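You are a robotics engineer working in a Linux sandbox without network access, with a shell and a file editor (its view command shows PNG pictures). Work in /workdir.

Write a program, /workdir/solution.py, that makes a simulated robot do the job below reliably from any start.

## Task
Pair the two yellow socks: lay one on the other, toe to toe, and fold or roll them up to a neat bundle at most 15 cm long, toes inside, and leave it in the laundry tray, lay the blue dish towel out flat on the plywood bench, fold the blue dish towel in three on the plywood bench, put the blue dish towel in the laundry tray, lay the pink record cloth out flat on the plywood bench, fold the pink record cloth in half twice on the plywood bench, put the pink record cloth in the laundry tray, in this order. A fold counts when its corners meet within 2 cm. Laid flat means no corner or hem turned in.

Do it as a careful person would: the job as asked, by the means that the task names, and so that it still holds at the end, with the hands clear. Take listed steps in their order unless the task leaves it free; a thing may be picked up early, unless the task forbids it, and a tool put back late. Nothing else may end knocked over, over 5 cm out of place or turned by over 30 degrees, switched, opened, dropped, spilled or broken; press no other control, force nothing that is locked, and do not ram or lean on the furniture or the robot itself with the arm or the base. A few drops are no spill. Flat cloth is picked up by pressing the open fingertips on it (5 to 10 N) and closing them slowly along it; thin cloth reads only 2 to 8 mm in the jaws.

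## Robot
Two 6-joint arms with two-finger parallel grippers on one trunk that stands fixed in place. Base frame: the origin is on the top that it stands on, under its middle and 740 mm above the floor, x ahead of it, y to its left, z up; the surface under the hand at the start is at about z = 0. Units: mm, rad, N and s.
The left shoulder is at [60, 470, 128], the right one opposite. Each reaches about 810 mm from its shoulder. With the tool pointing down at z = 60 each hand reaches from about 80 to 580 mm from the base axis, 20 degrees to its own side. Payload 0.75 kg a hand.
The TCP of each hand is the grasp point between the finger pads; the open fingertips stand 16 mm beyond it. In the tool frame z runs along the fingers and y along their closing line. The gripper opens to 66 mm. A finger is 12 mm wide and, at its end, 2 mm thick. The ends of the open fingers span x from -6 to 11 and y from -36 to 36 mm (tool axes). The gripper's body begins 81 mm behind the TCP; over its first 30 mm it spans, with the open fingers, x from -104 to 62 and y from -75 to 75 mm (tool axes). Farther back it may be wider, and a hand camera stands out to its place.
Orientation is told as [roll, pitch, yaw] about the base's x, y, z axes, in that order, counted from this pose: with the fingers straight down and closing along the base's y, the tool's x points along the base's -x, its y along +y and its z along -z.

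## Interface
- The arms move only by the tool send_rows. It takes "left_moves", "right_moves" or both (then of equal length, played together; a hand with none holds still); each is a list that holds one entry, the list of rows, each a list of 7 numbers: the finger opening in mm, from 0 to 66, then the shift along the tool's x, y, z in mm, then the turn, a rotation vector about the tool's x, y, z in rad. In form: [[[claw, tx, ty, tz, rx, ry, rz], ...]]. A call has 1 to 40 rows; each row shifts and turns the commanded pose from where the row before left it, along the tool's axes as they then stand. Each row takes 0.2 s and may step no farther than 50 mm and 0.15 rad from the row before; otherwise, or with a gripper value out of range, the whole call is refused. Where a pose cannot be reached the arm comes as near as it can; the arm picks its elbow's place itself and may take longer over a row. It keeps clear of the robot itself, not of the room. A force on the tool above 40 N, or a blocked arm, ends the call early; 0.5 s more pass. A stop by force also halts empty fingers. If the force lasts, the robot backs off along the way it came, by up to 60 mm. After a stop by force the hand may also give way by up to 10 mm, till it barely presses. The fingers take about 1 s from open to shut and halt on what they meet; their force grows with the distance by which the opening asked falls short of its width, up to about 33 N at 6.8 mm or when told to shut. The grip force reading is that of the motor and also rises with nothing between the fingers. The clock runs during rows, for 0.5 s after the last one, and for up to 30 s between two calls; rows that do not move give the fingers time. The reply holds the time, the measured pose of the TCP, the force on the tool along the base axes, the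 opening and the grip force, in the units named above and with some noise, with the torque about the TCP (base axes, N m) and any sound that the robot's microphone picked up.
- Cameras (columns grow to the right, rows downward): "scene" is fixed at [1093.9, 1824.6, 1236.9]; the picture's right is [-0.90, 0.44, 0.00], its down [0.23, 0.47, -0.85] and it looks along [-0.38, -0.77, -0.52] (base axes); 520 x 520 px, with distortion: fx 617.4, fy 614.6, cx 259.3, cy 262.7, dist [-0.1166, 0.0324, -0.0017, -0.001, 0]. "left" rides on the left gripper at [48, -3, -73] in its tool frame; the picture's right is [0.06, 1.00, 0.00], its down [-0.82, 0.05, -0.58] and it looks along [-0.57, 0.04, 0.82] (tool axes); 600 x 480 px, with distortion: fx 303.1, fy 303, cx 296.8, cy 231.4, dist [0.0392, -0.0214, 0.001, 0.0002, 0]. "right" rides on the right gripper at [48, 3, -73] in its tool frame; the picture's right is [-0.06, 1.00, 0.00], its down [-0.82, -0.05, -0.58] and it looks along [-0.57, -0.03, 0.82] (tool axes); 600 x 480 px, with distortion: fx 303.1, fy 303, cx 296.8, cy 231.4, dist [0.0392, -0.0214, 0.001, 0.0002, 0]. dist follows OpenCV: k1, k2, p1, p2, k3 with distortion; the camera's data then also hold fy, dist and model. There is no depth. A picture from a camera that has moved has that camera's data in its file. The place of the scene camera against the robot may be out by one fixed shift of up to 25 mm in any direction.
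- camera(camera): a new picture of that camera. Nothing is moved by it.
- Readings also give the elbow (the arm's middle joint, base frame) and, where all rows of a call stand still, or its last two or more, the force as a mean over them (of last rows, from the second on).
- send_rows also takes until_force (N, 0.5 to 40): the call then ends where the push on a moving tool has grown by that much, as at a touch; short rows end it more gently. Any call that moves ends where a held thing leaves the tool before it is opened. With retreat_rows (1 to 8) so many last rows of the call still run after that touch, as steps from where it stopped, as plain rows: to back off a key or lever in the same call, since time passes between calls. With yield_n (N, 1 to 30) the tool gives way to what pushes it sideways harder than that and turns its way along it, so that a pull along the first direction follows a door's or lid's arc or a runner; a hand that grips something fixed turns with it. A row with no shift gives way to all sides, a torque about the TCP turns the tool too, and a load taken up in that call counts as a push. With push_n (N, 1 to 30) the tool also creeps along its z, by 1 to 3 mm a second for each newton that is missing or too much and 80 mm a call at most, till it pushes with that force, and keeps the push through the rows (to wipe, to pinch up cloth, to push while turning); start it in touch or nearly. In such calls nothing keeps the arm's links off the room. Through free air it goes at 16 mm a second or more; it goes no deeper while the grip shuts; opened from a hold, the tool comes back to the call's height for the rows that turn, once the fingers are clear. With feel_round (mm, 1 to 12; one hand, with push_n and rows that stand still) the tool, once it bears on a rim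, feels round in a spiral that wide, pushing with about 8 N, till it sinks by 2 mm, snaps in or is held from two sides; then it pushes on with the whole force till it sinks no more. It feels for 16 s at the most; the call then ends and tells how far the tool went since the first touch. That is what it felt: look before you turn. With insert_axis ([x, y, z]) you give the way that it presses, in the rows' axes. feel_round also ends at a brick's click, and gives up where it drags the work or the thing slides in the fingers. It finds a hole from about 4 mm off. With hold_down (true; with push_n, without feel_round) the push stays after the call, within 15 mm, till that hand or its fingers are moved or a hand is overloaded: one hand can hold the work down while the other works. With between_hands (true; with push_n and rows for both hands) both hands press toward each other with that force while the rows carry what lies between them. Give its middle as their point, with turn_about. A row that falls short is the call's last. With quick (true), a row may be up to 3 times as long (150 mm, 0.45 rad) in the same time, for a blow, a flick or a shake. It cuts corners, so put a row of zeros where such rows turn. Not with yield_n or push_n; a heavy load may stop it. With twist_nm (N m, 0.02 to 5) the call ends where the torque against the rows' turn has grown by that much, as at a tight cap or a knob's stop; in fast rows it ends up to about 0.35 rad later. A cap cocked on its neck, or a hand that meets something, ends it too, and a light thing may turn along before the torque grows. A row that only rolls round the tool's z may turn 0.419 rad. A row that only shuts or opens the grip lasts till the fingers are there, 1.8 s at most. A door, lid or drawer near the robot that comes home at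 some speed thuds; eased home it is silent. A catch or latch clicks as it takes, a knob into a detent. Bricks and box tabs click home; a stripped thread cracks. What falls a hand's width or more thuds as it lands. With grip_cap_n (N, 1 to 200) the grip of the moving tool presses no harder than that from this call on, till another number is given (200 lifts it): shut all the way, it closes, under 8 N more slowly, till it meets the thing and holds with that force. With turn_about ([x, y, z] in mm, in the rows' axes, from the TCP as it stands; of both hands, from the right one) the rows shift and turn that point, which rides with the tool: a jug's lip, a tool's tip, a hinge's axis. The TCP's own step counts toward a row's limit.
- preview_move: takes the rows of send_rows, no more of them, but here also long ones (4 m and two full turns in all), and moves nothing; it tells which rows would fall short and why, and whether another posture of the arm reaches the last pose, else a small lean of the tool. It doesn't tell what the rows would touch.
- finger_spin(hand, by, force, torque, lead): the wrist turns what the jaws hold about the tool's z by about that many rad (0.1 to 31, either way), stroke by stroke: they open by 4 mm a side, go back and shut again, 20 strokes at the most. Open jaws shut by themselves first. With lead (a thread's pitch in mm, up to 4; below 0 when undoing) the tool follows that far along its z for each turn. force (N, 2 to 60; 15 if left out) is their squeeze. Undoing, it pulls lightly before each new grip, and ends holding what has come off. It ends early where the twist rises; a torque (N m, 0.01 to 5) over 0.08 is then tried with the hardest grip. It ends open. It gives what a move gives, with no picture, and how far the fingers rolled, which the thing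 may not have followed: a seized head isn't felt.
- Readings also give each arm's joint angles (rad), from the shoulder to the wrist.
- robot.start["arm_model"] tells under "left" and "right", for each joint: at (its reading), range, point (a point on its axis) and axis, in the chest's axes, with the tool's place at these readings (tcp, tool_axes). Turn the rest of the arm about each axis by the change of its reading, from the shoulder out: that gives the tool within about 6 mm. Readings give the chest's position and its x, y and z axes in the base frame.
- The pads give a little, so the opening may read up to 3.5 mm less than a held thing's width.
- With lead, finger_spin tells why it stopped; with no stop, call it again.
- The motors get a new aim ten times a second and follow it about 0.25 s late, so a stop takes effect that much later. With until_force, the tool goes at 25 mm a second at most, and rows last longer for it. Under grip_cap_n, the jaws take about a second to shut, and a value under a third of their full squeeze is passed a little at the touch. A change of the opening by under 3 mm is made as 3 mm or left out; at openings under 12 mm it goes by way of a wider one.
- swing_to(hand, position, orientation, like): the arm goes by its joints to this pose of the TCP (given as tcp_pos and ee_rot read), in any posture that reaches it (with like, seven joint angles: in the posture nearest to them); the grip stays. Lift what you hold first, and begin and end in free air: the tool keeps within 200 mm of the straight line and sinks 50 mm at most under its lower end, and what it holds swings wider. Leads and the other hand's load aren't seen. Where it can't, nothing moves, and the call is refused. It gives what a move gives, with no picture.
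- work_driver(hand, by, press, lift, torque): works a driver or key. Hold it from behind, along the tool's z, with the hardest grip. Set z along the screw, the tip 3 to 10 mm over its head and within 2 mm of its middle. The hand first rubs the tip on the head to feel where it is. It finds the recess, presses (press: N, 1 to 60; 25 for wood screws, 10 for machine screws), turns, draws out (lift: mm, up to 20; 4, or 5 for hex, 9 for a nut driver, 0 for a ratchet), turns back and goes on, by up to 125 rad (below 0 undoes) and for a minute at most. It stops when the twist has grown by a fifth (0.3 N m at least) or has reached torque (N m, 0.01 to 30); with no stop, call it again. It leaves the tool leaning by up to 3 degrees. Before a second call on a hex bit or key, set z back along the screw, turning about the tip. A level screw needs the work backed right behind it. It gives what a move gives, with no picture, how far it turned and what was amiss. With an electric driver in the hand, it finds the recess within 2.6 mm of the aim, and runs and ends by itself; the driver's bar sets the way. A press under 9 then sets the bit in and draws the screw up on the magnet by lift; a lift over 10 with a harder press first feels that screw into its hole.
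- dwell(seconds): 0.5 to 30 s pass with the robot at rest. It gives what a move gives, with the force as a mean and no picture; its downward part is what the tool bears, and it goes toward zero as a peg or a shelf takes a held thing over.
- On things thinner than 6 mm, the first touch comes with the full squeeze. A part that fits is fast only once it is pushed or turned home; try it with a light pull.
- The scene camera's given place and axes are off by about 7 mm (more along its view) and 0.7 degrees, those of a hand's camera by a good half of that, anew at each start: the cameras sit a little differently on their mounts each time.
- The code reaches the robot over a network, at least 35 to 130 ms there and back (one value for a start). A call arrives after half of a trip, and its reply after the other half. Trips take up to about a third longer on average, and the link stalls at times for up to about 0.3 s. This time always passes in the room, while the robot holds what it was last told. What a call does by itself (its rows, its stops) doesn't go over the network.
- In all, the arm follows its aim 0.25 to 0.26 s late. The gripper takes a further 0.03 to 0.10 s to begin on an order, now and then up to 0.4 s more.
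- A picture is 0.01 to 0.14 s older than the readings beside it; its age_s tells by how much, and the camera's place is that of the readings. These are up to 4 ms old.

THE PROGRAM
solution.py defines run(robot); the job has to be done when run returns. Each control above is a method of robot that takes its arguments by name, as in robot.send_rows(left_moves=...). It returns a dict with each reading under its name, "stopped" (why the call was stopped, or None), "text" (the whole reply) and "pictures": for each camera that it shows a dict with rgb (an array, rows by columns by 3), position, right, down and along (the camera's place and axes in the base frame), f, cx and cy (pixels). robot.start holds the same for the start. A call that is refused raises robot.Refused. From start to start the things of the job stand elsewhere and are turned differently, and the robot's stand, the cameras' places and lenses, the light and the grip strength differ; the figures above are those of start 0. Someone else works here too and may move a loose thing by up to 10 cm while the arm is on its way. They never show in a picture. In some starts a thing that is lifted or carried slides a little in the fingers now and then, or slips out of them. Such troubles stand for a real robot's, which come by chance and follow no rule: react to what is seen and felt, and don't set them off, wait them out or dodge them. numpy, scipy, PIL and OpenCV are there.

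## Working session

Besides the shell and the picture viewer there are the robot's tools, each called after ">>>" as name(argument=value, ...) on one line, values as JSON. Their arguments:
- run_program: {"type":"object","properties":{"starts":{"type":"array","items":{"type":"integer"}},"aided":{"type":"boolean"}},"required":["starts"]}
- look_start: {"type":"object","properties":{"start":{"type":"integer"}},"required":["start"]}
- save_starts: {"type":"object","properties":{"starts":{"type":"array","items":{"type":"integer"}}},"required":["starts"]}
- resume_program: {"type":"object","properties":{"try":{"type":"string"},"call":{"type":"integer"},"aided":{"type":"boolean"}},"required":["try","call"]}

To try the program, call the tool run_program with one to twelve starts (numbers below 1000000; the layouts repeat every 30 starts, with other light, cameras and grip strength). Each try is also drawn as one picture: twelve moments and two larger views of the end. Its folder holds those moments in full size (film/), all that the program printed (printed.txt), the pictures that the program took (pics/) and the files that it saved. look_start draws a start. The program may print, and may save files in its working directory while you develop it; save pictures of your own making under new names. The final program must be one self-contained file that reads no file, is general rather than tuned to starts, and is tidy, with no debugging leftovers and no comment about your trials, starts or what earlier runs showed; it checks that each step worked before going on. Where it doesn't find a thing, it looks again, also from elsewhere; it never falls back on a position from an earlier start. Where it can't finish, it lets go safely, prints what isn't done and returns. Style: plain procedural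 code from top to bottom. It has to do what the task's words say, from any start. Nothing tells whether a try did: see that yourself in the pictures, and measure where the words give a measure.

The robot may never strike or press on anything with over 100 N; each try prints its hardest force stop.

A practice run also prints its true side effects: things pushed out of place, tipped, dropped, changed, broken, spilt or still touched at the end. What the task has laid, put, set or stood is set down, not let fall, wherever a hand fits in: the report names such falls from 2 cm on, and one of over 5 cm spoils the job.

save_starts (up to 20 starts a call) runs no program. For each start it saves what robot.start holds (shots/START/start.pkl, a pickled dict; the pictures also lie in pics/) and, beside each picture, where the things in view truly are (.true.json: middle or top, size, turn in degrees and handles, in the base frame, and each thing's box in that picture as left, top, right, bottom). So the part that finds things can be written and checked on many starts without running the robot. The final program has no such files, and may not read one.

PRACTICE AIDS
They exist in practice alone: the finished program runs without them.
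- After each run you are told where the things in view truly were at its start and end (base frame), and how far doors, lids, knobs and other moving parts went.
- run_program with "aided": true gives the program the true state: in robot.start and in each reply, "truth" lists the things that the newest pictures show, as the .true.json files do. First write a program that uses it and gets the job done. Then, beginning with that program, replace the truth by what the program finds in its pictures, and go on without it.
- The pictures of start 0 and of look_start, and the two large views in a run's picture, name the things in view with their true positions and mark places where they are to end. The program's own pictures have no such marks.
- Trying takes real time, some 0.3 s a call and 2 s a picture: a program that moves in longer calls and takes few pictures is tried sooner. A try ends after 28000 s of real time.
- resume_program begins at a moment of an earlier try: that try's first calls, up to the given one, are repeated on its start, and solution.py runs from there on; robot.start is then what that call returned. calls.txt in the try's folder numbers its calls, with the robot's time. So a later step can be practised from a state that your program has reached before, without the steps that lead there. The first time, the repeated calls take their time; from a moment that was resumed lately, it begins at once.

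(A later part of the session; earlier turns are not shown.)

>>> run_program(starts=[183,186,188,190,191,194,196,199,200,201,202,203], aided=true)

```text
start 183: the program ran to its end; ended at 501 s after 358 calls; force stops 0; side effects: wash cloth is still touched; picture: runs/039_start183/film.png
truly, at the start (base frame, mm): wash tray top [482.0, 432.0, 4.0], turned 89.0 degrees; yellow sock middle [574.0, 20.0, 3.0], its own corners (two of the hem, then the upper outer ends) [[475.0, 176.0, 6.0], [652.0, 54.0, 2.0], [625.0, -168.0, 3.0], [550.0, -154.0, 6.0]], the middle of its top edge [554.0, 43.0, 2.0], 100% lying open; yellow sock middle [196.0, 193.0, 14.0], its own corners (two of the hem, then the upper outer ends) [[148.0, 222.0, 7.0], [247.0, 167.0, 1.0], [264.0, 214.0, 2.0], [251.0, 152.0, 13.0]], the middle of its top edge [164.0, 183.0, 22.0], 38% lying open; blue dish towel middle [578.0, -303.0, 24.0], its own corners [[550.0, -447.0, 1.0], [510.0, -336.0, 1.0], [518.0, -180.0, 1.0], [544.0, -315.0, 45.0]], 21% lying open; plywood bench top [310.0, 50.0, 0.0], turned 90.0 degrees; pink record cloth middle [342.0, -282.0, 15.0], its own corners [[399.0, -364.0, 1.0], [377.0, -295.0, 1.0], [386.0, -165.0, 1.0], [351.0, -285.0, 37.0]], 32% lying open; laundry tray middle [482.0, 432.0, 18.0], turned 89.0 degrees
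truly, at the end (base frame, mm): wash tray top [482.0, 432.0, 4.0], turned 89.0 degrees; yellow sock middle [547.0, 510.0, 20.0], its own corners (two of the hem, then the upper outer ends) [[497.0, 517.0, 5.0], [585.0, 547.0, 16.0], [572.0, 504.0, 5.0], [544.0, 466.0, 5.0]], the middle of its top edge [551.0, 491.0, 29.0], 31% lying open; yellow sock middle [568.0, 516.0, 40.0], its own corners (two of the hem, then the upper outer ends) [[509.0, 498.0, 27.0], [603.0, 547.0, 9.0], [555.0, 565.0, 11.0], [621.0, 557.0, 8.0]], the middle of its top edge [563.0, 487.0, 39.0], 35% lying open; blue dish towel middle [402.0, 459.0, 29.0], its own corners [[391.0, 381.0, 5.0], [402.0, 481.0, 5.0], [333.0, 454.0, 6.0], [389.0, 426.0, 42.0]], 16% lying open; plywood bench top [310.0, 50.0, 0.0], turned 90.0 degrees; pink record cloth middle [390.0, -382.0, 3.0], its own corners [[335.0, -311.0, 1.0], [336.0, -311.0, 6.0], [337.0, -319.0, 5.0], [341.0, -328.0, 22.0]], 27% lying open; laundry tray middle [482.0, 432.0, 18.0], turned 89.0 degrees
truly, parts that move: teal mailer left inner wall turns from 90 (shut) to 0 (open) degrees: 0 at the start, 0 to 0 on the way, 0 at the end; teal mailer left wall top turns from 90 (shut) to 0 (open) degrees: 0 at the start, 0 to 0 on the way, 0 at the end; teal mailer left front ear turns from 90 (shut) to 0 (open) degrees: -0 at the start, -0 to -0 on the way, -0 at the end; teal mailer left outer wall turns from 90 (shut) to 0 (open) degrees: -0 at the start, -0 to -0 on the way, -0 at the end
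crashed, see log

start 186: the program ran to its end; ended at 326 s after 243 calls; force stops 2, the hardest at 40 N; side effects: none; picture: runs/039_start186/film.png
truly, at the start (base frame, mm): wash tray top [464.0, 410.0, 4.0], turned 85.0 degrees; yellow sock middle [526.0, 46.0, 3.0], its own corners (two of the hem, then the upper outer ends) [[635.0, 196.0, 6.0], [452.0, 85.0, 2.0], [464.0, -139.0, 3.0], [539.0, -130.0, 6.0]], the middle of its top edge [548.0, 67.0, 2.0], 100% lying open; yellow sock middle [158.0, 211.0, 14.0], its own corners (two of the hem, then the upper outer ends) [[106.0, 230.0, 7.0], [214.0, 196.0, 1.0], [221.0, 246.0, 2.0], [221.0, 182.0, 13.0]], the middle of its top edge [129.0, 195.0, 22.0], 38% lying open; blue dish towel middle [578.0, -303.0, 24.0], its own corners [[550.0, -447.0, 1.0], [510.0, -336.0, 1.0], [518.0, -180.0, 1.0], [544.0, -315.0, 45.0]], 21% lying open; plywood bench top [310.0, 50.0, 0.0], turned 90.0 degrees; pink record cloth middle [339.0, -301.0, 15.0], its own corners [[437.0, -355.0, 1.0], [380.0, -302.0, 1.0], [311.0, -188.0, 1.0], [304.0, -273.0, 19.0]], 33% lying open; laundry tray middle [464.0, 410.0, 18.0], turned 85.0 degrees; teal mailer left inner wall middle [300.0, -428.0, -168.0], turned to 0.0 degrees (shut 90.0, open 0.0); teal mailer left outer wall middle [300.0, -363.0, -168.0], turned to -0.0 degrees (shut 90.0, open 0.0)
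truly, at the end (base frame, mm): wash tray top [464.0, 410.0, 4.0], turned 85.0 degrees; yellow sock middle [566.0, 487.0, 12.0], its own corners (two of the hem, then the upper outer ends) [[566.0, 492.0, 5.0], [507.0, 503.0, 7.0], [594.0, 486.0, 6.0], [622.0, 434.0, 12.0]], the middle of its top edge [594.0, 532.0, 20.0], 37% lying open; yellow sock middle [555.0, 497.0, 34.0], its own corners (two of the hem, then the upper outer ends) [[503.0, 460.0, 12.0], [588.0, 523.0, 21.0], [538.0, 520.0, 23.0], [594.0, 538.0, 23.0]], the middle of its top edge [557.0, 480.0, 24.0], 31% lying open; blue dish towel middle [377.0, 435.0, 27.0], its own corners [[330.0, 369.0, 5.0], [385.0, 448.0, 5.0], [360.0, 466.0, 6.0], [326.0, 401.0, 49.0]], 15% lying open; plywood bench top [310.0, 50.0, 0.0], turned 90.0 degrees; pink record cloth middle [315.0, 78.0, 4.0], its own corners [[244.0, 191.0, 3.0], [260.0, 7.0, 1.0], [259.0, 29.0, 1.0], [254.0, 196.0, 4.0]], 42% lying open; teal mailer left inner wall middle [300.0, -428.0, -168.0], turned to 0.0 degrees (shut 90.0, open 0.0); teal mailer left outer wall middle [300.0, -363.0, -168.0], turned to -0.0 degrees (shut 90.0, open 0.0)
truly, parts that move: teal mailer left inner wall turns from 90 (shut) to 0 (open) degrees: 0 at the start, 0 to 0 on the way, 0 at the end; teal mailer left outer wall turns from 90 (shut) to 0 (open) degrees: -0 at the start, -0 to -0 on the way, -0 at the end; teal mailer left wall top turns from 90 (shut) to 0 (open) degrees: 0 at the start, 0 to 0 on the way, 0 at the end; teal mailer left front ear turns from 90 (shut) to 0 (open) degrees: -0 at the start, -0 to -0 on the way, -0 at the end

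start 188: the program ran to its end; ended at 492 s after 343 calls; force stops 1, the hardest at 40 N; side effects: none; picture: runs/039_start188/film.png
truly, at the start (base frame, mm): wash tray top [498.0, 444.0, 4.0], turned 82.0 degrees; yellow sock middle [575.0, 54.0, 3.0], its own corners (two of the hem, then the upper outer ends) [[493.0, -112.0, 6.0], [656.0, 28.0, 2.0], [605.0, 247.0, 3.0], [533.0, 225.0, 6.0]], the middle of its top edge [558.0, 29.0, 2.0], 100% lying open; yellow sock middle [221.0, 157.0, 14.0], its own corners (two of the hem, then the upper outer ends) [[169.0, 176.0, 7.0], [277.0, 142.0, 1.0], [284.0, 191.0, 2.0], [284.0, 128.0, 13.0]], the middle of its top edge [192.0, 141.0, 22.0], 39% lying open; blue dish towel middle [583.0, -303.0, 19.0], its own corners [[546.0, -450.0, 1.0], [510.0, -330.0, 1.0], [512.0, -191.0, 1.0], [546.0, -299.0, 18.0]], 23% lying open; plywood bench top [310.0, 50.0, 0.0], turned 90.0 degrees; pink record cloth middle [355.0, -306.0, 18.0], its own corners [[434.0, -377.0, 1.0], [378.0, -320.0, 1.0], [396.0, -221.0, 1.0], [389.0, -297.0, 25.0]], 26% lying open; laundry tray middle [498.0, 444.0, 18.0], turned 82.0 degrees
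truly, at the end (base frame, mm): wash tray top [498.0, 444.0, 4.0], turned 83.0 degrees; yellow sock middle [561.0, 513.0, 18.0], its own corners (two of the hem, then the upper outer ends) [[573.0, 487.0, 12.0], [617.0, 539.0, 5.0], [549.0, 525.0, 5.0], [554.0, 459.0, 11.0]], the middle of its top edge [580.0, 470.0, 27.0], 36% lying open; yellow sock middle [598.0, 535.0, 32.0], its own corners (two of the hem, then the upper outer ends) [[574.0, 498.0, 48.0], [613.0, 546.0, 5.0], [577.0, 565.0, 11.0], [623.0, 571.0, 6.0]], the middle of its top edge [593.0, 518.0, 39.0], 33% lying open; blue dish towel middle [414.0, 490.0, 30.0], its own corners [[392.0, 437.0, 5.0], [377.0, 484.0, 5.0], [390.0, 486.0, 5.0], [398.0, 443.0, 43.0]], 17% lying open; plywood bench top [310.0, 50.0, 0.0], turned 90.0 degrees; pink record cloth middle [577.0, 357.0, 21.0], its own corners [[504.0, 264.0, 36.0], [583.0, 417.0, 5.0], [621.0, 422.0, 5.0], [633.0, 439.0, 17.0]], 29% lying open; laundry tray middle [498.0, 444.0, 18.0], turned 83.0 degrees; teal mailer left inner wall middle [300.0, -428.0, -168.0], turned to 0.0 degrees (shut 90.0, open 0.0)
truly, parts that move: teal mailer left inner wall turns from 90 (shut) to 0 (open) degrees: 0 at the start, 0 to 0 on the way, 0 at the end; teal mailer left outer wall turns from 90 (shut) to 0 (open) degrees: -0 at the start, -0 to -0 on the way, -0 at the end; teal mailer left wall top turns from 90 (shut) to 0 (open) degrees: 0 at the start, 0 to 0 on the way, 0 at the end; teal mailer left front ear turns from 90 (shut) to 0 (open) degrees: -0 at the start, -0 to -0 on the way, -0 at the end

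start 190: the program ran to its end; ended at 443 s after 314 calls; force stops 0; side effects: none; picture: runs/039_start190/film.png
truly, at the start (base frame, mm): wash tray top [456.0, 435.0, 4.0], turned 86.0 degrees; yellow sock middle [525.0, 50.0, 3.0], its own corners (two of the hem, then the upper outer ends) [[597.0, -121.0, 6.0], [443.0, 30.0, 2.0], [507.0, 245.0, 3.0], [578.0, 218.0, 6.0]], the middle of its top edge [540.0, 25.0, 2.0], 100% lying open; yellow sock middle [237.0, 147.0, 14.0], its own corners (two of the hem, then the upper outer ends) [[184.0, 162.0, 8.0], [293.0, 135.0, 1.0], [298.0, 185.0, 2.0], [301.0, 122.0, 13.0]], the middle of its top edge [209.0, 130.0, 22.0], 38% lying open; blue dish towel middle [583.0, -313.0, 23.0], its own corners [[538.0, -447.0, 11.0], [513.0, -333.0, 1.0], [519.0, -211.0, 1.0], [560.0, -325.0, 29.0]], 22% lying open; plywood bench top [310.0, 50.0, 0.0], turned 90.0 degrees; pink record cloth middle [363.0, -304.0, 16.0], its own corners [[433.0, -381.0, 1.0], [389.0, -321.0, 1.0], [408.0, -197.0, 1.0], [407.0, -308.0, 18.0]], 29% lying open; laundry tray middle [456.0, 435.0, 18.0], turned 86.0 degrees
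truly, at the end (base frame, mm): wash tray top [456.0, 435.0, 4.0], turned 86.0 degrees; yellow sock middle [538.0, 503.0, 15.0], its own corners (two of the hem, then the upper outer ends) [[604.0, 437.0, 12.0], [519.0, 494.0, 41.0], [474.0, 499.0, 6.0], [533.0, 495.0, 6.0]], the middle of its top edge [582.0, 517.0, 21.0], 43% lying open; yellow sock middle [550.0, 529.0, 40.0], its own corners (two of the hem, then the upper outer ends) [[532.0, 514.0, 30.0], [574.0, 547.0, 6.0], [531.0, 559.0, 6.0], [585.0, 563.0, 7.0]], the middle of its top edge [549.0, 509.0, 36.0], 26% lying open; blue dish towel middle [373.0, 471.0, 29.0], its own corners [[445.0, 420.0, 5.0], [323.0, 446.0, 6.0], [380.0, 468.0, 5.0], [331.0, 462.0, 69.0]], 16% lying open; plywood bench top [310.0, 50.0, 0.0], turned 90.0 degrees; pink record cloth middle [318.0, 59.0, 6.0], its own corners [[257.0, 25.0, 1.0], [265.0, -16.0, 1.0], [273.0, 180.0, 17.0], [258.0, 173.0, 6.0]], 40% lying open
truly, parts that move: teal mailer left inner wall turns from 90 (shut) to 0 (open) degrees: 0 at the start, 0 to 0 on the way, 0 at the end; teal mailer left wall top turns from 90 (shut) to 0 (open) degrees: 0 at the start, 0 to 0 on the way, 0 at the end; teal mailer left front ear turns from 90 (shut) to 0 (open) degrees: -0 at the start, -0 to -0 on the way, -0 at the end; teal mailer left outer wall turns from 90 (shut) to 0 (open) degrees: -0 at the start, -0 to -0 on the way, -0 at the end

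start 191: the program ran to its end; ended at 364 s after 269 calls; force stops 1, the hardest at 40 N; side effects: none; picture: runs/039_start191/film.png
truly, at the start (base frame, mm): wash tray top [451.0, 423.0, 4.0], turned 92.0 degrees; yellow sock middle [265.0, 73.0, 3.0], its own corners (two of the hem, then the upper outer ends) [[343.0, 241.0, 6.0], [184.0, 96.0, 2.0], [241.0, -121.0, 3.0], [312.0, -97.0, 6.0]], the middle of its top edge [281.0, 98.0, 2.0], 100% lying open; yellow sock middle [164.0, 257.0, 14.0], its own corners (two of the hem, then the upper outer ends) [[121.0, 291.0, 8.0], [212.0, 225.0, 1.0], [234.0, 270.0, 2.0], [214.0, 210.0, 13.0]], the middle of its top edge [131.0, 252.0, 22.0], 38% lying open; blue dish towel middle [528.0, -303.0, 24.0], its own corners [[500.0, -447.0, 1.0], [460.0, -336.0, 1.0], [468.0, -180.0, 1.0], [494.0, -315.0, 45.0]], 21% lying open; plywood bench top [260.0, 50.0, 0.0], turned 90.0 degrees; pink record cloth middle [216.0, -293.0, 16.0], its own corners [[269.0, -380.0, 1.0], [242.0, -315.0, 1.0], [228.0, -174.0, 1.0], [219.0, -305.0, 47.0]], 30% lying open; laundry tray middle [451.0, 423.0, 18.0], turned 92.0 degrees
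truly, at the end (base frame, mm): wash tray top [451.0, 423.0, 4.0], turned 92.0 degrees; yellow sock middle [542.0, 520.0, 17.0], its own corners (two of the hem, then the upper outer ends) [[503.0, 514.0, 5.0], [512.0, 512.0, 24.0], [571.0, 478.0, 7.0], [570.0, 537.0, 7.0]], the middle of its top edge [556.0, 535.0, 5.0], 36% lying open; yellow sock middle [534.0, 520.0, 46.0], its own corners (two of the hem, then the upper outer ends) [[501.0, 513.0, 25.0], [577.0, 545.0, 45.0], [547.0, 543.0, 26.0], [592.0, 553.0, 45.0]], the middle of its top edge [521.0, 498.0, 44.0], 28% lying open; blue dish towel middle [366.0, 457.0, 32.0], its own corners [[353.0, 380.0, 5.0], [330.0, 467.0, 7.0], [343.0, 433.0, 5.0], [331.0, 416.0, 53.0]], 13% lying open; plywood bench top [260.0, 50.0, 0.0], turned 90.0 degrees; pink record cloth middle [309.0, 77.0, 6.0], its own corners [[405.0, 31.0, 1.0], [333.0, 189.0, 17.0], [338.0, 177.0, 1.0], [406.0, 31.0, 3.0]], 34% lying open
truly, parts that move: teal mailer left inner wall turns from 90 (shut) to 0 (open) degrees: 0 at the start, 0 to 0 on the way, 0 at the end; teal mailer left wall top turns from 90 (shut) to 0 (open) degrees: 0 at the start, 0 to 0 on the way, 0 at the end; teal mailer left outer wall turns from 90 (shut) to 0 (open) degrees: -0 at the start, -0 to -0 on the way, -0 at the end

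start 194: the program ran to its end; ended at 501 s after 504 calls; force stops 0; side effects: none; picture: runs/039_start194/film.png
truly, at the start (base frame, mm): wash tray top [458.0, 423.0, 4.0], turned 85.0 degrees; yellow sock middle [315.0, 43.0, 3.0], its own corners (two of the hem, then the upper outer ends) [[398.0, 209.0, 6.0], [234.0, 68.0, 2.0], [285.0, -150.0, 3.0], [358.0, -128.0, 6.0]], the middle of its top edge [332.0, 68.0, 2.0], 100% lying open; yellow sock middle [174.0, 229.0, 14.0], its own corners (two of the hem, then the upper outer ends) [[120.0, 243.0, 8.0], [230.0, 218.0, 1.0], [233.0, 268.0, 2.0], [238.0, 205.0, 13.0]], the middle of its top edge [145.0, 211.0, 22.0], 38% lying open; blue dish towel middle [578.0, -303.0, 24.0], its own corners [[550.0, -447.0, 1.0], [510.0, -336.0, 1.0], [518.0, -180.0, 1.0], [544.0, -315.0, 45.0]], 21% lying open; plywood bench top [310.0, 50.0, 0.0], turned 90.0 degrees; pink record cloth middle [284.0, -319.0, 14.0], its own corners [[351.0, -399.0, 1.0], [307.0, -339.0, 1.0], [303.0, -169.0, 1.0], [323.0, -340.0, 29.0]], 33% lying open; laundry tray middle [458.0, 423.0, 18.0], turned 85.0 degrees
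truly, at the end (base frame, mm): wash tray top [458.0, 423.0, 4.0], turned 85.0 degrees; yellow sock middle [558.0, 521.0, 17.0], its own corners (two of the hem, then the upper outer ends) [[533.0, 517.0, 10.0], [527.0, 545.0, 45.0], [583.0, 465.0, 6.0], [613.0, 520.0, 9.0]], the middle of its top edge [570.0, 540.0, 11.0], 39% lying open; yellow sock middle [541.0, 495.0, 33.0], its own corners (two of the hem, then the upper outer ends) [[529.0, 462.0, 11.0], [578.0, 534.0, 26.0], [545.0, 557.0, 44.0], [586.0, 540.0, 40.0]], the middle of its top edge [540.0, 470.0, 38.0], 33% lying open; blue dish towel middle [399.0, 446.0, 22.0], its own corners [[435.0, 294.0, 5.0], [316.0, 422.0, 5.0], [293.0, 470.0, 21.0], [374.0, 440.0, 13.0]], 29% lying open; plywood bench top [310.0, 50.0, 0.0], turned 90.0 degrees; pink record cloth middle [323.0, -18.0, 11.0], its own corners [[475.0, -125.0, 11.0], [281.0, -39.0, 21.0], [203.0, 101.0, 2.0], [321.0, 58.0, 1.0]], 34% lying open; laundry tray middle [458.0, 423.0, 18.0], turned 85.0 degrees
crashed, see log

start 196: the program ran to its end; ended at 504 s after 341 calls; force stops 0; side effects: wash cloth is still touched; picture: runs/039_start196/film.png
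truly, at the start (base frame, mm): wash tray top [498.0, 415.0, 4.0], turned 84.0 degrees; yellow sock middle [364.0, 32.0, 3.0], its own corners (two of the hem, then the upper outer ends) [[268.0, -127.0, 6.0], [443.0, 0.0, 2.0], [410.0, 221.0, 3.0], [336.0, 206.0, 6.0]], the middle of its top edge [345.0, 9.0, 2.0], 100% lying open; yellow sock middle [199.0, 202.0, 14.0], its own corners (two of the hem, then the upper outer ends) [[144.0, 209.0, 8.0], [256.0, 199.0, 1.0], [253.0, 249.0, 2.0], [266.0, 187.0, 13.0]], the middle of its top edge [173.0, 180.0, 22.0], 38% lying open; blue dish towel middle [578.0, -303.0, 24.0], its own corners [[550.0, -447.0, 1.0], [510.0, -336.0, 1.0], [518.0, -180.0, 1.0], [544.0, -315.0, 45.0]], 21% lying open; plywood bench top [310.0, 50.0, 0.0], turned 90.0 degrees; pink record cloth middle [296.0, -242.0, 15.0], its own corners [[339.0, -341.0, 1.0], [327.0, -261.0, 1.0], [354.0, -147.0, 1.0], [307.0, -230.0, 23.0]], 33% lying open; laundry tray middle [498.0, 415.0, 18.0], turned 84.0 degrees
truly, at the end (base frame, mm): wash tray top [498.0, 415.0, 4.0], turned 84.0 degrees; yellow sock middle [572.0, 491.0, 18.0], its own corners (two of the hem, then the upper outer ends) [[591.0, 443.0, 8.0], [633.0, 487.0, 11.0], [540.0, 485.0, 6.0], [537.0, 455.0, 5.0]], the middle of its top edge [560.0, 479.0, 28.0], 31% lying open; yellow sock middle [596.0, 479.0, 40.0], its own corners (two of the hem, then the upper outer ends) [[570.0, 477.0, 35.0], [616.0, 514.0, 15.0], [565.0, 514.0, 44.0], [621.0, 528.0, 14.0]], the middle of its top edge [590.0, 455.0, 25.0], 29% lying open; blue dish towel middle [440.0, 457.0, 29.0], its own corners [[437.0, 430.0, 5.0], [428.0, 487.0, 6.0], [417.0, 443.0, 5.0], [437.0, 416.0, 49.0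]], 14% lying open; plywood bench top [310.0, 50.0, 0.0], turned 90.0 degrees; pink record cloth middle [348.0, -2.0, 11.0], its own corners [[261.0, -150.0, 1.0], [228.0, 74.0, 14.0], [403.0, 156.0, 32.0], [440.0, -80.0, 11.0]], 66% lying open; laundry tray middle [498.0, 415.0, 18.0], turned 84.0 degrees
crashed, see log

start 199: the program ran to its end; ended at 422 s after 291 calls; force stops 1, the hardest at 40 N; side effects: none; picture: runs/039_start199/film.png
truly, at the start (base frame, mm): wash tray top [462.0, 408.0, 4.0], turned 95.0 degrees; yellow sock middle [527.0, 29.0, 3.0], its own corners (two of the hem, then the upper outer ends) [[638.0, -120.0, 6.0], [452.0, -11.0, 2.0], [463.0, 213.0, 3.0], [538.0, 204.0, 6.0]], the middle of its top edge [548.0, 8.0, 2.0], 100% lying open; yellow sock middle [206.0, 152.0, 14.0], its own corners (two of the hem, then the upper outer ends) [[162.0, 185.0, 7.0], [254.0, 121.0, 1.0], [276.0, 167.0, 2.0], [257.0, 106.0, 13.0]], the middle of its top edge [173.0, 145.0, 22.0], 38% lying open; blue dish towel middle [578.0, -303.0, 24.0], its own corners [[550.0, -447.0, 1.0], [510.0, -336.0, 1.0], [518.0, -180.0, 1.0], [544.0, -315.0, 45.0]], 21% lying open; plywood bench top [310.0, 50.0, 0.0], turned 90.0 degrees; pink record cloth middle [307.0, -266.0, 15.0], its own corners [[351.0, -353.0, 1.0], [331.0, -291.0, 1.0], [347.0, -161.0, 1.0], [329.0, -275.0, 33.0]], 29% lying open; laundry tray middle [462.0, 408.0, 18.0], turned 95.0 degrees; teal mailer left inner wall middle [300.0, -428.0, -168.0], turned to 0.0 degrees (shut 90.0, open 0.0)
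truly, at the end (base frame, mm): wash tray top [462.0, 409.0, 4.0], turned 94.0 degrees; yellow sock middle [539.0, 505.0, 16.0], its own corners (two of the hem, then the upper outer ends) [[617.0, 508.0, 12.0], [516.0, 471.0, 11.0], [515.0, 526.0, 6.0], [555.0, 482.0, 6.0]], the middle of its top edge [558.0, 526.0, 23.0], 37% lying open; yellow sock middle [546.0, 510.0, 39.0], its own corners (two of the hem, then the upper outer ends) [[495.0, 464.0, 27.0], [582.0, 540.0, 15.0], [553.0, 532.0, 12.0], [590.0, 552.0, 7.0]], the middle of its top edge [539.0, 488.0, 44.0], 33% lying open; blue dish towel middle [372.0, 443.0, 32.0], its own corners [[318.0, 383.0, 5.0], [335.0, 434.0, 7.0], [312.0, 419.0, 24.0], [308.0, 399.0, 57.0]], 15% lying open; plywood bench top [310.0, 50.0, 0.0], turned 90.0 degrees; pink record cloth middle [312.0, 68.0, 4.0], its own corners [[264.0, 185.0, 6.0], [250.0, 169.0, 10.0], [252.0, 48.0, 1.0], [255.0, 52.0, 1.0]], 38% lying open; teal mailer left inner wall middle [300.0, -428.0, -168.0], turned to 0.0 degrees (shut 90.0, open 0.0)
truly, parts that move: teal mailer left inner wall turns from 90 (shut) to 0 (open) degrees: 0 at the start, 0 to 0 on the way, 0 at the end; teal mailer left wall top turns from 90 (shut) to 0 (open) degrees: 0 at the start, 0 to 0 on the way, 0 at the end; teal mailer left front ear turns from 90 (shut) to 0 (open) degrees: -0 at the start, -0 to -0 on the way, -0 at the end; teal mailer left outer wall turns from 90 (shut) to 0 (open) degrees: -0 at the start, -0 to -0 on the way, -0 at the end

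start 200: the program ran to its end; ended at 303 s after 226 calls; force stops 1, the hardest at 40 N; side effects: none; picture: runs/039_start200/film.png
truly, at the start (base frame, mm): wash tray top [406.0, 445.0, 4.0], turned 87.0 degrees; yellow sock middle [526.0, 30.0, 3.0], its own corners (two of the hem, then the upper outer ends) [[627.0, -125.0, 6.0], [449.0, -4.0, 2.0], [475.0, 218.0, 3.0], [549.0, 205.0, 6.0]], the middle of its top edge [546.0, 8.0, 2.0], 100% lying open; yellow sock middle [189.0, 231.0, 14.0], its own corners (two of the hem, then the upper outer ends) [[134.0, 237.0, 8.0], [246.0, 229.0, 1.0], [242.0, 278.0, 2.0], [256.0, 217.0, 13.0]], the middle of its top edge [164.0, 209.0, 22.0], 38% lying open; blue dish towel middle [578.0, -303.0, 24.0], its own corners [[550.0, -447.0, 1.0], [510.0, -336.0, 1.0], [518.0, -180.0, 1.0], [544.0, -315.0, 45.0]], 21% lying open; plywood bench top [310.0, 50.0, 0.0], turned 90.0 degrees; pink record cloth middle [326.0, -263.0, 16.0], its own corners [[373.0, -349.0, 1.0], [348.0, -286.0, 1.0], [366.0, -145.0, 1.0], [339.0, -278.0, 33.0]], 29% lying open; laundry tray middle [406.0, 445.0, 18.0], turned 87.0 degrees
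truly, at the end (base frame, mm): wash tray top [406.0, 445.0, 4.0], turned 87.0 degrees; yellow sock middle [487.0, 532.0, 17.0], its own corners (two of the hem, then the upper outer ends) [[559.0, 547.0, 11.0], [461.0, 519.0, 21.0], [435.0, 501.0, 6.0], [478.0, 536.0, 7.0]], the middle of its top edge [522.0, 565.0, 22.0], 33% lying open; yellow sock middle [501.0, 516.0, 42.0], its own corners (two of the hem, then the upper outer ends) [[477.0, 525.0, 27.0], [520.0, 552.0, 35.0], [472.0, 554.0, 39.0], [533.0, 563.0, 44.0]], the middle of its top edge [500.0, 500.0, 24.0], 28% lying open; blue dish towel middle [313.0, 486.0, 29.0], its own corners [[323.0, 505.0, 5.0], [322.0, 601.0, 10.0], [284.0, 456.0, 11.0], [312.0, 433.0, 10.0]], 22% lying open; plywood bench top [310.0, 50.0, 0.0], turned 90.0 degrees; pink record cloth middle [305.0, 82.0, 5.0], its own corners [[282.0, -25.0, 8.0], [286.0, -22.0, 3.0], [244.0, 49.0, 14.0], [241.0, 50.0, 3.0]], 32% lying open
truly, parts that move: teal mailer left inner wall turns from 90 (shut) to 0 (open) degrees: 0 at the start, 0 to 0 on the way, 0 at the end; teal mailer left wall top turns from 90 (shut) to 0 (open) degrees: 0 at the start, 0 to 0 on the way, 0 at the end; teal mailer left front ear turns from 90 (shut) to 0 (open) degrees: -0 at the start, -0 to -0 on the way, -0 at the end; teal mailer left outer wall turns from 90 (shut) to 0 (open) degrees: -0 at the start, -0 to -0 on the way, -0 at the end

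start 201: the program ran to its end; ended at 337 s after 249 calls; force stops 1, the hardest at 40 N; side effects: none; picture: runs/039_start201/film.png
truly, at the start (base frame, mm): wash tray top [445.0, 440.0, 4.0], turned 84.0 degrees; yellow sock middle [266.0, 6.0, 3.0], its own corners (two of the hem, then the upper outer ends) [[377.0, -144.0, 6.0], [191.0, -33.0, 2.0], [204.0, 190.0, 3.0], [279.0, 181.0, 6.0]], the middle of its top edge [288.0, -16.0, 2.0], 100% lying open; yellow sock middle [121.0, 193.0, 14.0], its own corners (two of the hem, then the upper outer ends) [[66.0, 196.0, 8.0], [178.0, 194.0, 1.0], [171.0, 244.0, 2.0], [189.0, 183.0, 13.0]], the middle of its top edge [97.0, 170.0, 22.0], 38% lying open; blue dish towel middle [528.0, -303.0, 24.0], its own corners [[500.0, -447.0, 1.0], [460.0, -336.0, 1.0], [468.0, -180.0, 1.0], [494.0, -315.0, 45.0]], 21% lying open; pink record cloth middle [313.0, -232.0, 18.0], its own corners [[343.0, -325.0, 1.0], [326.0, -236.0, 1.0], [379.0, -152.0, 1.0], [326.0, -293.0, 26.0]], 24% lying open; laundry tray middle [445.0, 440.0, 18.0], turned 84.0 degrees; teal mailer left front ear middle [331.0, -353.0, -168.0], turned to -0.0 degrees (shut 90.0, open 0.0); teal mailer left inner wall middle [250.0, -428.0, -168.0], turned to 0.0 degrees (shut 90.0, open 0.0); teal mailer left outer wall middle [250.0, -363.0, -168.0], turned to -0.0 degrees (shut 90.0, open 0.0); teal mailer front wall middle [332.0, -250.0, -168.0], turned to 0.0 degrees (shut 90.0, open 0.0)
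truly, at the end (base frame, mm): yellow sock middle [540.0, 521.0, 16.0], its own corners (two of the hem, then the upper outer ends) [[581.0, 513.0, 8.0], [564.0, 491.0, 17.0], [479.0, 499.0, 6.0], [524.0, 532.0, 6.0]], the middle of its top edge [570.0, 563.0, 14.0], 40% lying open; yellow sock middle [540.0, 500.0, 36.0], its own corners (two of the hem, then the upper outer ends) [[527.0, 510.0, 24.0], [551.0, 544.0, 31.0], [502.0, 542.0, 32.0], [557.0, 554.0, 43.0]], the middle of its top edge [554.0, 475.0, 24.0], 32% lying open; blue dish towel middle [358.0, 484.0, 33.0], its own corners [[386.0, 414.0, 5.0], [289.0, 517.0, 5.0], [394.0, 546.0, 5.0], [339.0, 497.0, 117.0]], 15% lying open; plywood bench top [260.0, 50.0, 0.0], turned 90.0 degrees; pink record cloth middle [291.0, 72.0, 4.0], its own corners [[227.0, 42.0, 3.0], [234.0, 41.0, 4.0], [292.0, -42.0, 3.0], [288.0, -38.0, 11.0]], 34% lying open; teal mailer left inner wall middle [250.0, -428.0, -168.0], turned to 0.0 degrees (shut 90.0, open 0.0); teal mailer left outer wall middle [250.0, -363.0, -168.0], turned to -0.0 degrees (shut 90.0, open 0.0)
truly, parts that move: teal mailer left front ear turns from 90 (shut) to 0 (open) degrees: -0 at the start, -0 to -0 on the way, -0 at the end; teal mailer left inner wall turns from 90 (shut) to 0 (open) degrees: 0 at the start, 0 to 0 on the way, 0 at the end; teal mailer left outer wall turns from 90 (shut) to 0 (open) degrees: -0 at the start, -0 to -0 on the way, -0 at the end; teal mailer front wall turns from 90 (shut) to 0 (open) degrees: 0 at the start, 0 to 0 on the way, 0 at the end; teal mailer right front ear turns from 90 (shut) to 0 (open) degrees: -0 at the start, -0 to -0 on the way, -0 at the end; teal mailer right outer wall turns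 from 90 (shut) to 0 (open) degrees: -0 at the start, -0 to -0 on the way, -0 at the end; teal mailer right inner wall turns from 90 (shut) to 0 (open) degrees: 0 at the start, 0 to 0 on the way, 0 at the end; teal mailer back wall turns from 90 (shut) to 0 (open) degrees: -0 at the start, -0 to -0 on the way, -0 at the end

start 202: the program ran to its end; ended at 501 s after 347 calls; force stops 0; side effects: none; picture: runs/039_start202/film.png
truly, at the start (base frame, mm): wash tray top [435.0, 430.0, 4.0], turned 77.0 degrees; yellow sock middle [525.0, 21.0, 3.0], its own corners (two of the hem, then the upper outer ends) [[431.0, 181.0, 7.0], [603.0, 53.0, 2.0], [568.0, -169.0, 3.0], [494.0, -152.0, 6.0]], the middle of its top edge [505.0, 45.0, 2.0], 100% lying open; yellow sock middle [140.0, 174.0, 14.0], its own corners (two of the hem, then the upper outer ends) [[94.0, 205.0, 8.0], [189.0, 146.0, 1.0], [209.0, 192.0, 2.0], [193.0, 130.0, 13.0]], the middle of its top edge [107.0, 167.0, 22.0], 37% lying open; blue dish towel middle [528.0, -303.0, 24.0], its own corners [[500.0, -447.0, 1.0], [460.0, -336.0, 1.0], [468.0, -180.0, 1.0], [494.0, -315.0, 45.0]], 21% lying open; plywood bench top [260.0, 50.0, 0.0], turned 90.0 degrees; pink record cloth middle [315.0, -281.0, 19.0], its own corners [[367.0, -358.0, 1.0], [343.0, -295.0, 1.0], [357.0, -159.0, 1.0], [374.0, -300.0, 13.0]], 26% lying open; laundry tray middle [435.0, 430.0, 18.0], turned 77.0 degrees; teal mailer left front ear middle [331.0, -353.0, -168.0], turned to -0.0 degrees (shut 90.0, open 0.0); teal mailer left inner wall middle [250.0, -428.0, -168.0], turned to 0.0 degrees (shut 90.0, open 0.0); teal mailer left outer wall middle [250.0, -363.0, -168.0], turned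 to -0.0 degrees (shut 90.0, open 0.0)
truly, at the end (base frame, mm): wash tray top [435.0, 430.0, 4.0], turned 77.0 degrees; yellow sock middle [532.0, 488.0, 16.0], its own corners (two of the hem, then the upper outer ends) [[470.0, 496.0, 9.0], [562.0, 519.0, 11.0], [578.0, 522.0, 6.0], [510.0, 499.0, 5.0]], the middle of its top edge [517.0, 475.0, 24.0], 33% lying open; yellow sock middle [545.0, 507.0, 39.0], its own corners (two of the hem, then the upper outer ends) [[485.0, 491.0, 37.0], [566.0, 526.0, 8.0], [538.0, 530.0, 13.0], [575.0, 547.0, 6.0]], the middle of its top edge [540.0, 480.0, 37.0], 28% lying open; blue dish towel middle [358.0, 468.0, 28.0], its own corners [[317.0, 429.0, 12.0], [302.0, 453.0, 7.0], [291.0, 434.0, 5.0], [403.0, 433.0, 30.0]], 20% lying open; plywood bench top [260.0, 50.0, 0.0], turned 90.0 degrees; pink record cloth middle [313.0, 97.0, 3.0], its own corners [[380.0, 153.0, 3.0], [379.0, 149.0, 1.0], [382.0, 148.0, 2.0], [379.0, 153.0, 2.0]], 27% lying open; laundry tray middle [435.0, 430.0, 18.0], turned 77.0 degrees; gear board middle [255.0, 180.0, -311.0], turned 90.0 degrees; big yellow button middle [315.0, -90.0, -297.0], turned 90.0 degrees; big teal button middle [250.0, -90.0, -297.0], turned 90.0 degrees; big button board middle [250.0, -90.0, -315.0], turned 90.0 degrees
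truly, parts that move: teal mailer left front ear turns from 90 (shut) to 0 (open) degrees: -0 at the start, -0 to -0 on the way, -0 at the end; teal mailer left inner wall turns from 90 (shut) to 0 (open) degrees: 0 at the start, 0 to 0 on the way, 0 at the end; teal mailer left outer wall turns from 90 (shut) to 0 (open) degrees: -0 at the start, -0 to -0 on the way, -0 at the end; teal mailer left back ear turns from 90 (shut) to 0 (open) degrees: 0 at the start, 0 to 0 on the way, 0 at the end; teal mailer left lid wing turns from 90 (shut) to 0 (open) degrees: 0 at the start, 0 to 0 on the way, 0 at the end; teal mailer left wall top turns from 90 (shut) to 0 (open) degrees: 0 at the start, 0 to 0 on the way, 0 at the end
crashed, see log

start 203: the program ran to its end; ended at 414 s after 297 calls; force stops 3, the hardest at 40 N; side effects: none; picture: runs/039_start203/film.png
truly, at the start (base frame, mm): wash tray top [449.0, 439.0, 4.0], turned 98.0 degrees; yellow sock middle [575.0, 41.0, 3.0], its own corners (two of the hem, then the upper outer ends) [[501.0, -129.0, 7.0], [657.0, 21.0, 2.0], [594.0, 235.0, 3.0], [523.0, 209.0, 6.0]], the middle of its top edge [559.0, 16.0, 2.0], 100% lying open; yellow sock middle [183.0, 191.0, 14.0], its own corners (two of the hem, then the upper outer ends) [[129.0, 206.0, 8.0], [238.0, 180.0, 1.0], [243.0, 229.0, 2.0], [247.0, 166.0, 13.0]], the middle of its top edge [154.0, 173.0, 22.0], 38% lying open; blue dish towel middle [582.0, -306.0, 23.0], its own corners [[550.0, -433.0, 2.0], [505.0, -336.0, 12.0], [489.0, -195.0, 1.0], [660.0, -260.0, 1.0]], 21% lying open; plywood bench top [310.0, 50.0, 0.0], turned 90.0 degrees; pink record cloth middle [388.0, -286.0, 17.0], its own corners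 [[437.0, -369.0, 1.0], [398.0, -297.0, 1.0], [430.0, -176.0, 1.0], [417.0, -322.0, 28.0]], 27% lying open; laundry tray middle [449.0, 439.0, 18.0], turned 98.0 degrees
truly, at the end (base frame, mm): wash tray top [449.0, 439.0, 4.0], turned 98.0 degrees; yellow sock middle [500.0, 548.0, 20.0], its own corners (two of the hem, then the upper outer ends) [[508.0, 489.0, 10.0], [548.0, 548.0, 11.0], [496.0, 573.0, 5.0], [453.0, 549.0, 7.0]], the middle of its top edge [470.0, 519.0, 22.0], 26% lying open; yellow sock middle [522.0, 542.0, 42.0], its own corners (two of the hem, then the upper outer ends) [[493.0, 519.0, 36.0], [549.0, 567.0, 11.0], [511.0, 588.0, 33.0], [558.0, 579.0, 6.0]], the middle of its top edge [511.0, 523.0, 42.0], 31% lying open; blue dish towel middle [358.0, 451.0, 31.0], its own corners [[385.0, 408.0, 5.0], [288.0, 410.0, 29.0], [241.0, 445.0, 23.0], [382.0, 531.0, 8.0]], 17% lying open; plywood bench top [310.0, 50.0, 0.0], turned 90.0 degrees; pink record cloth middle [533.0, 389.0, 9.0], its own corners [[465.0, 439.0, 15.0], [455.0, 423.0, 5.0], [493.0, 456.0, 10.0], [470.0, 442.0, 16.0]], 27% lying open; laundry tray middle [449.0, 439.0, 18.0], turned 98.0 degrees
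truly, parts that move: teal mailer left inner wall turns from 90 (shut) to 0 (open) degrees: 0 at the start, 0 to 0 on the way, 0 at the end; teal mailer left wall top turns from 90 (shut) to 0 (open) degrees: 0 at the start, 0 to 0 on the way, 0 at the end; teal mailer left outer wall turns from 90 (shut) to 0 (open) degrees: -0 at the start, -0 to -0 on the way, -0 at the end; teal mailer left front ear turns from 90 (shut) to 0 (open) degrees: -0 at the start, -0 to -0 on the way, -0 at the end
```

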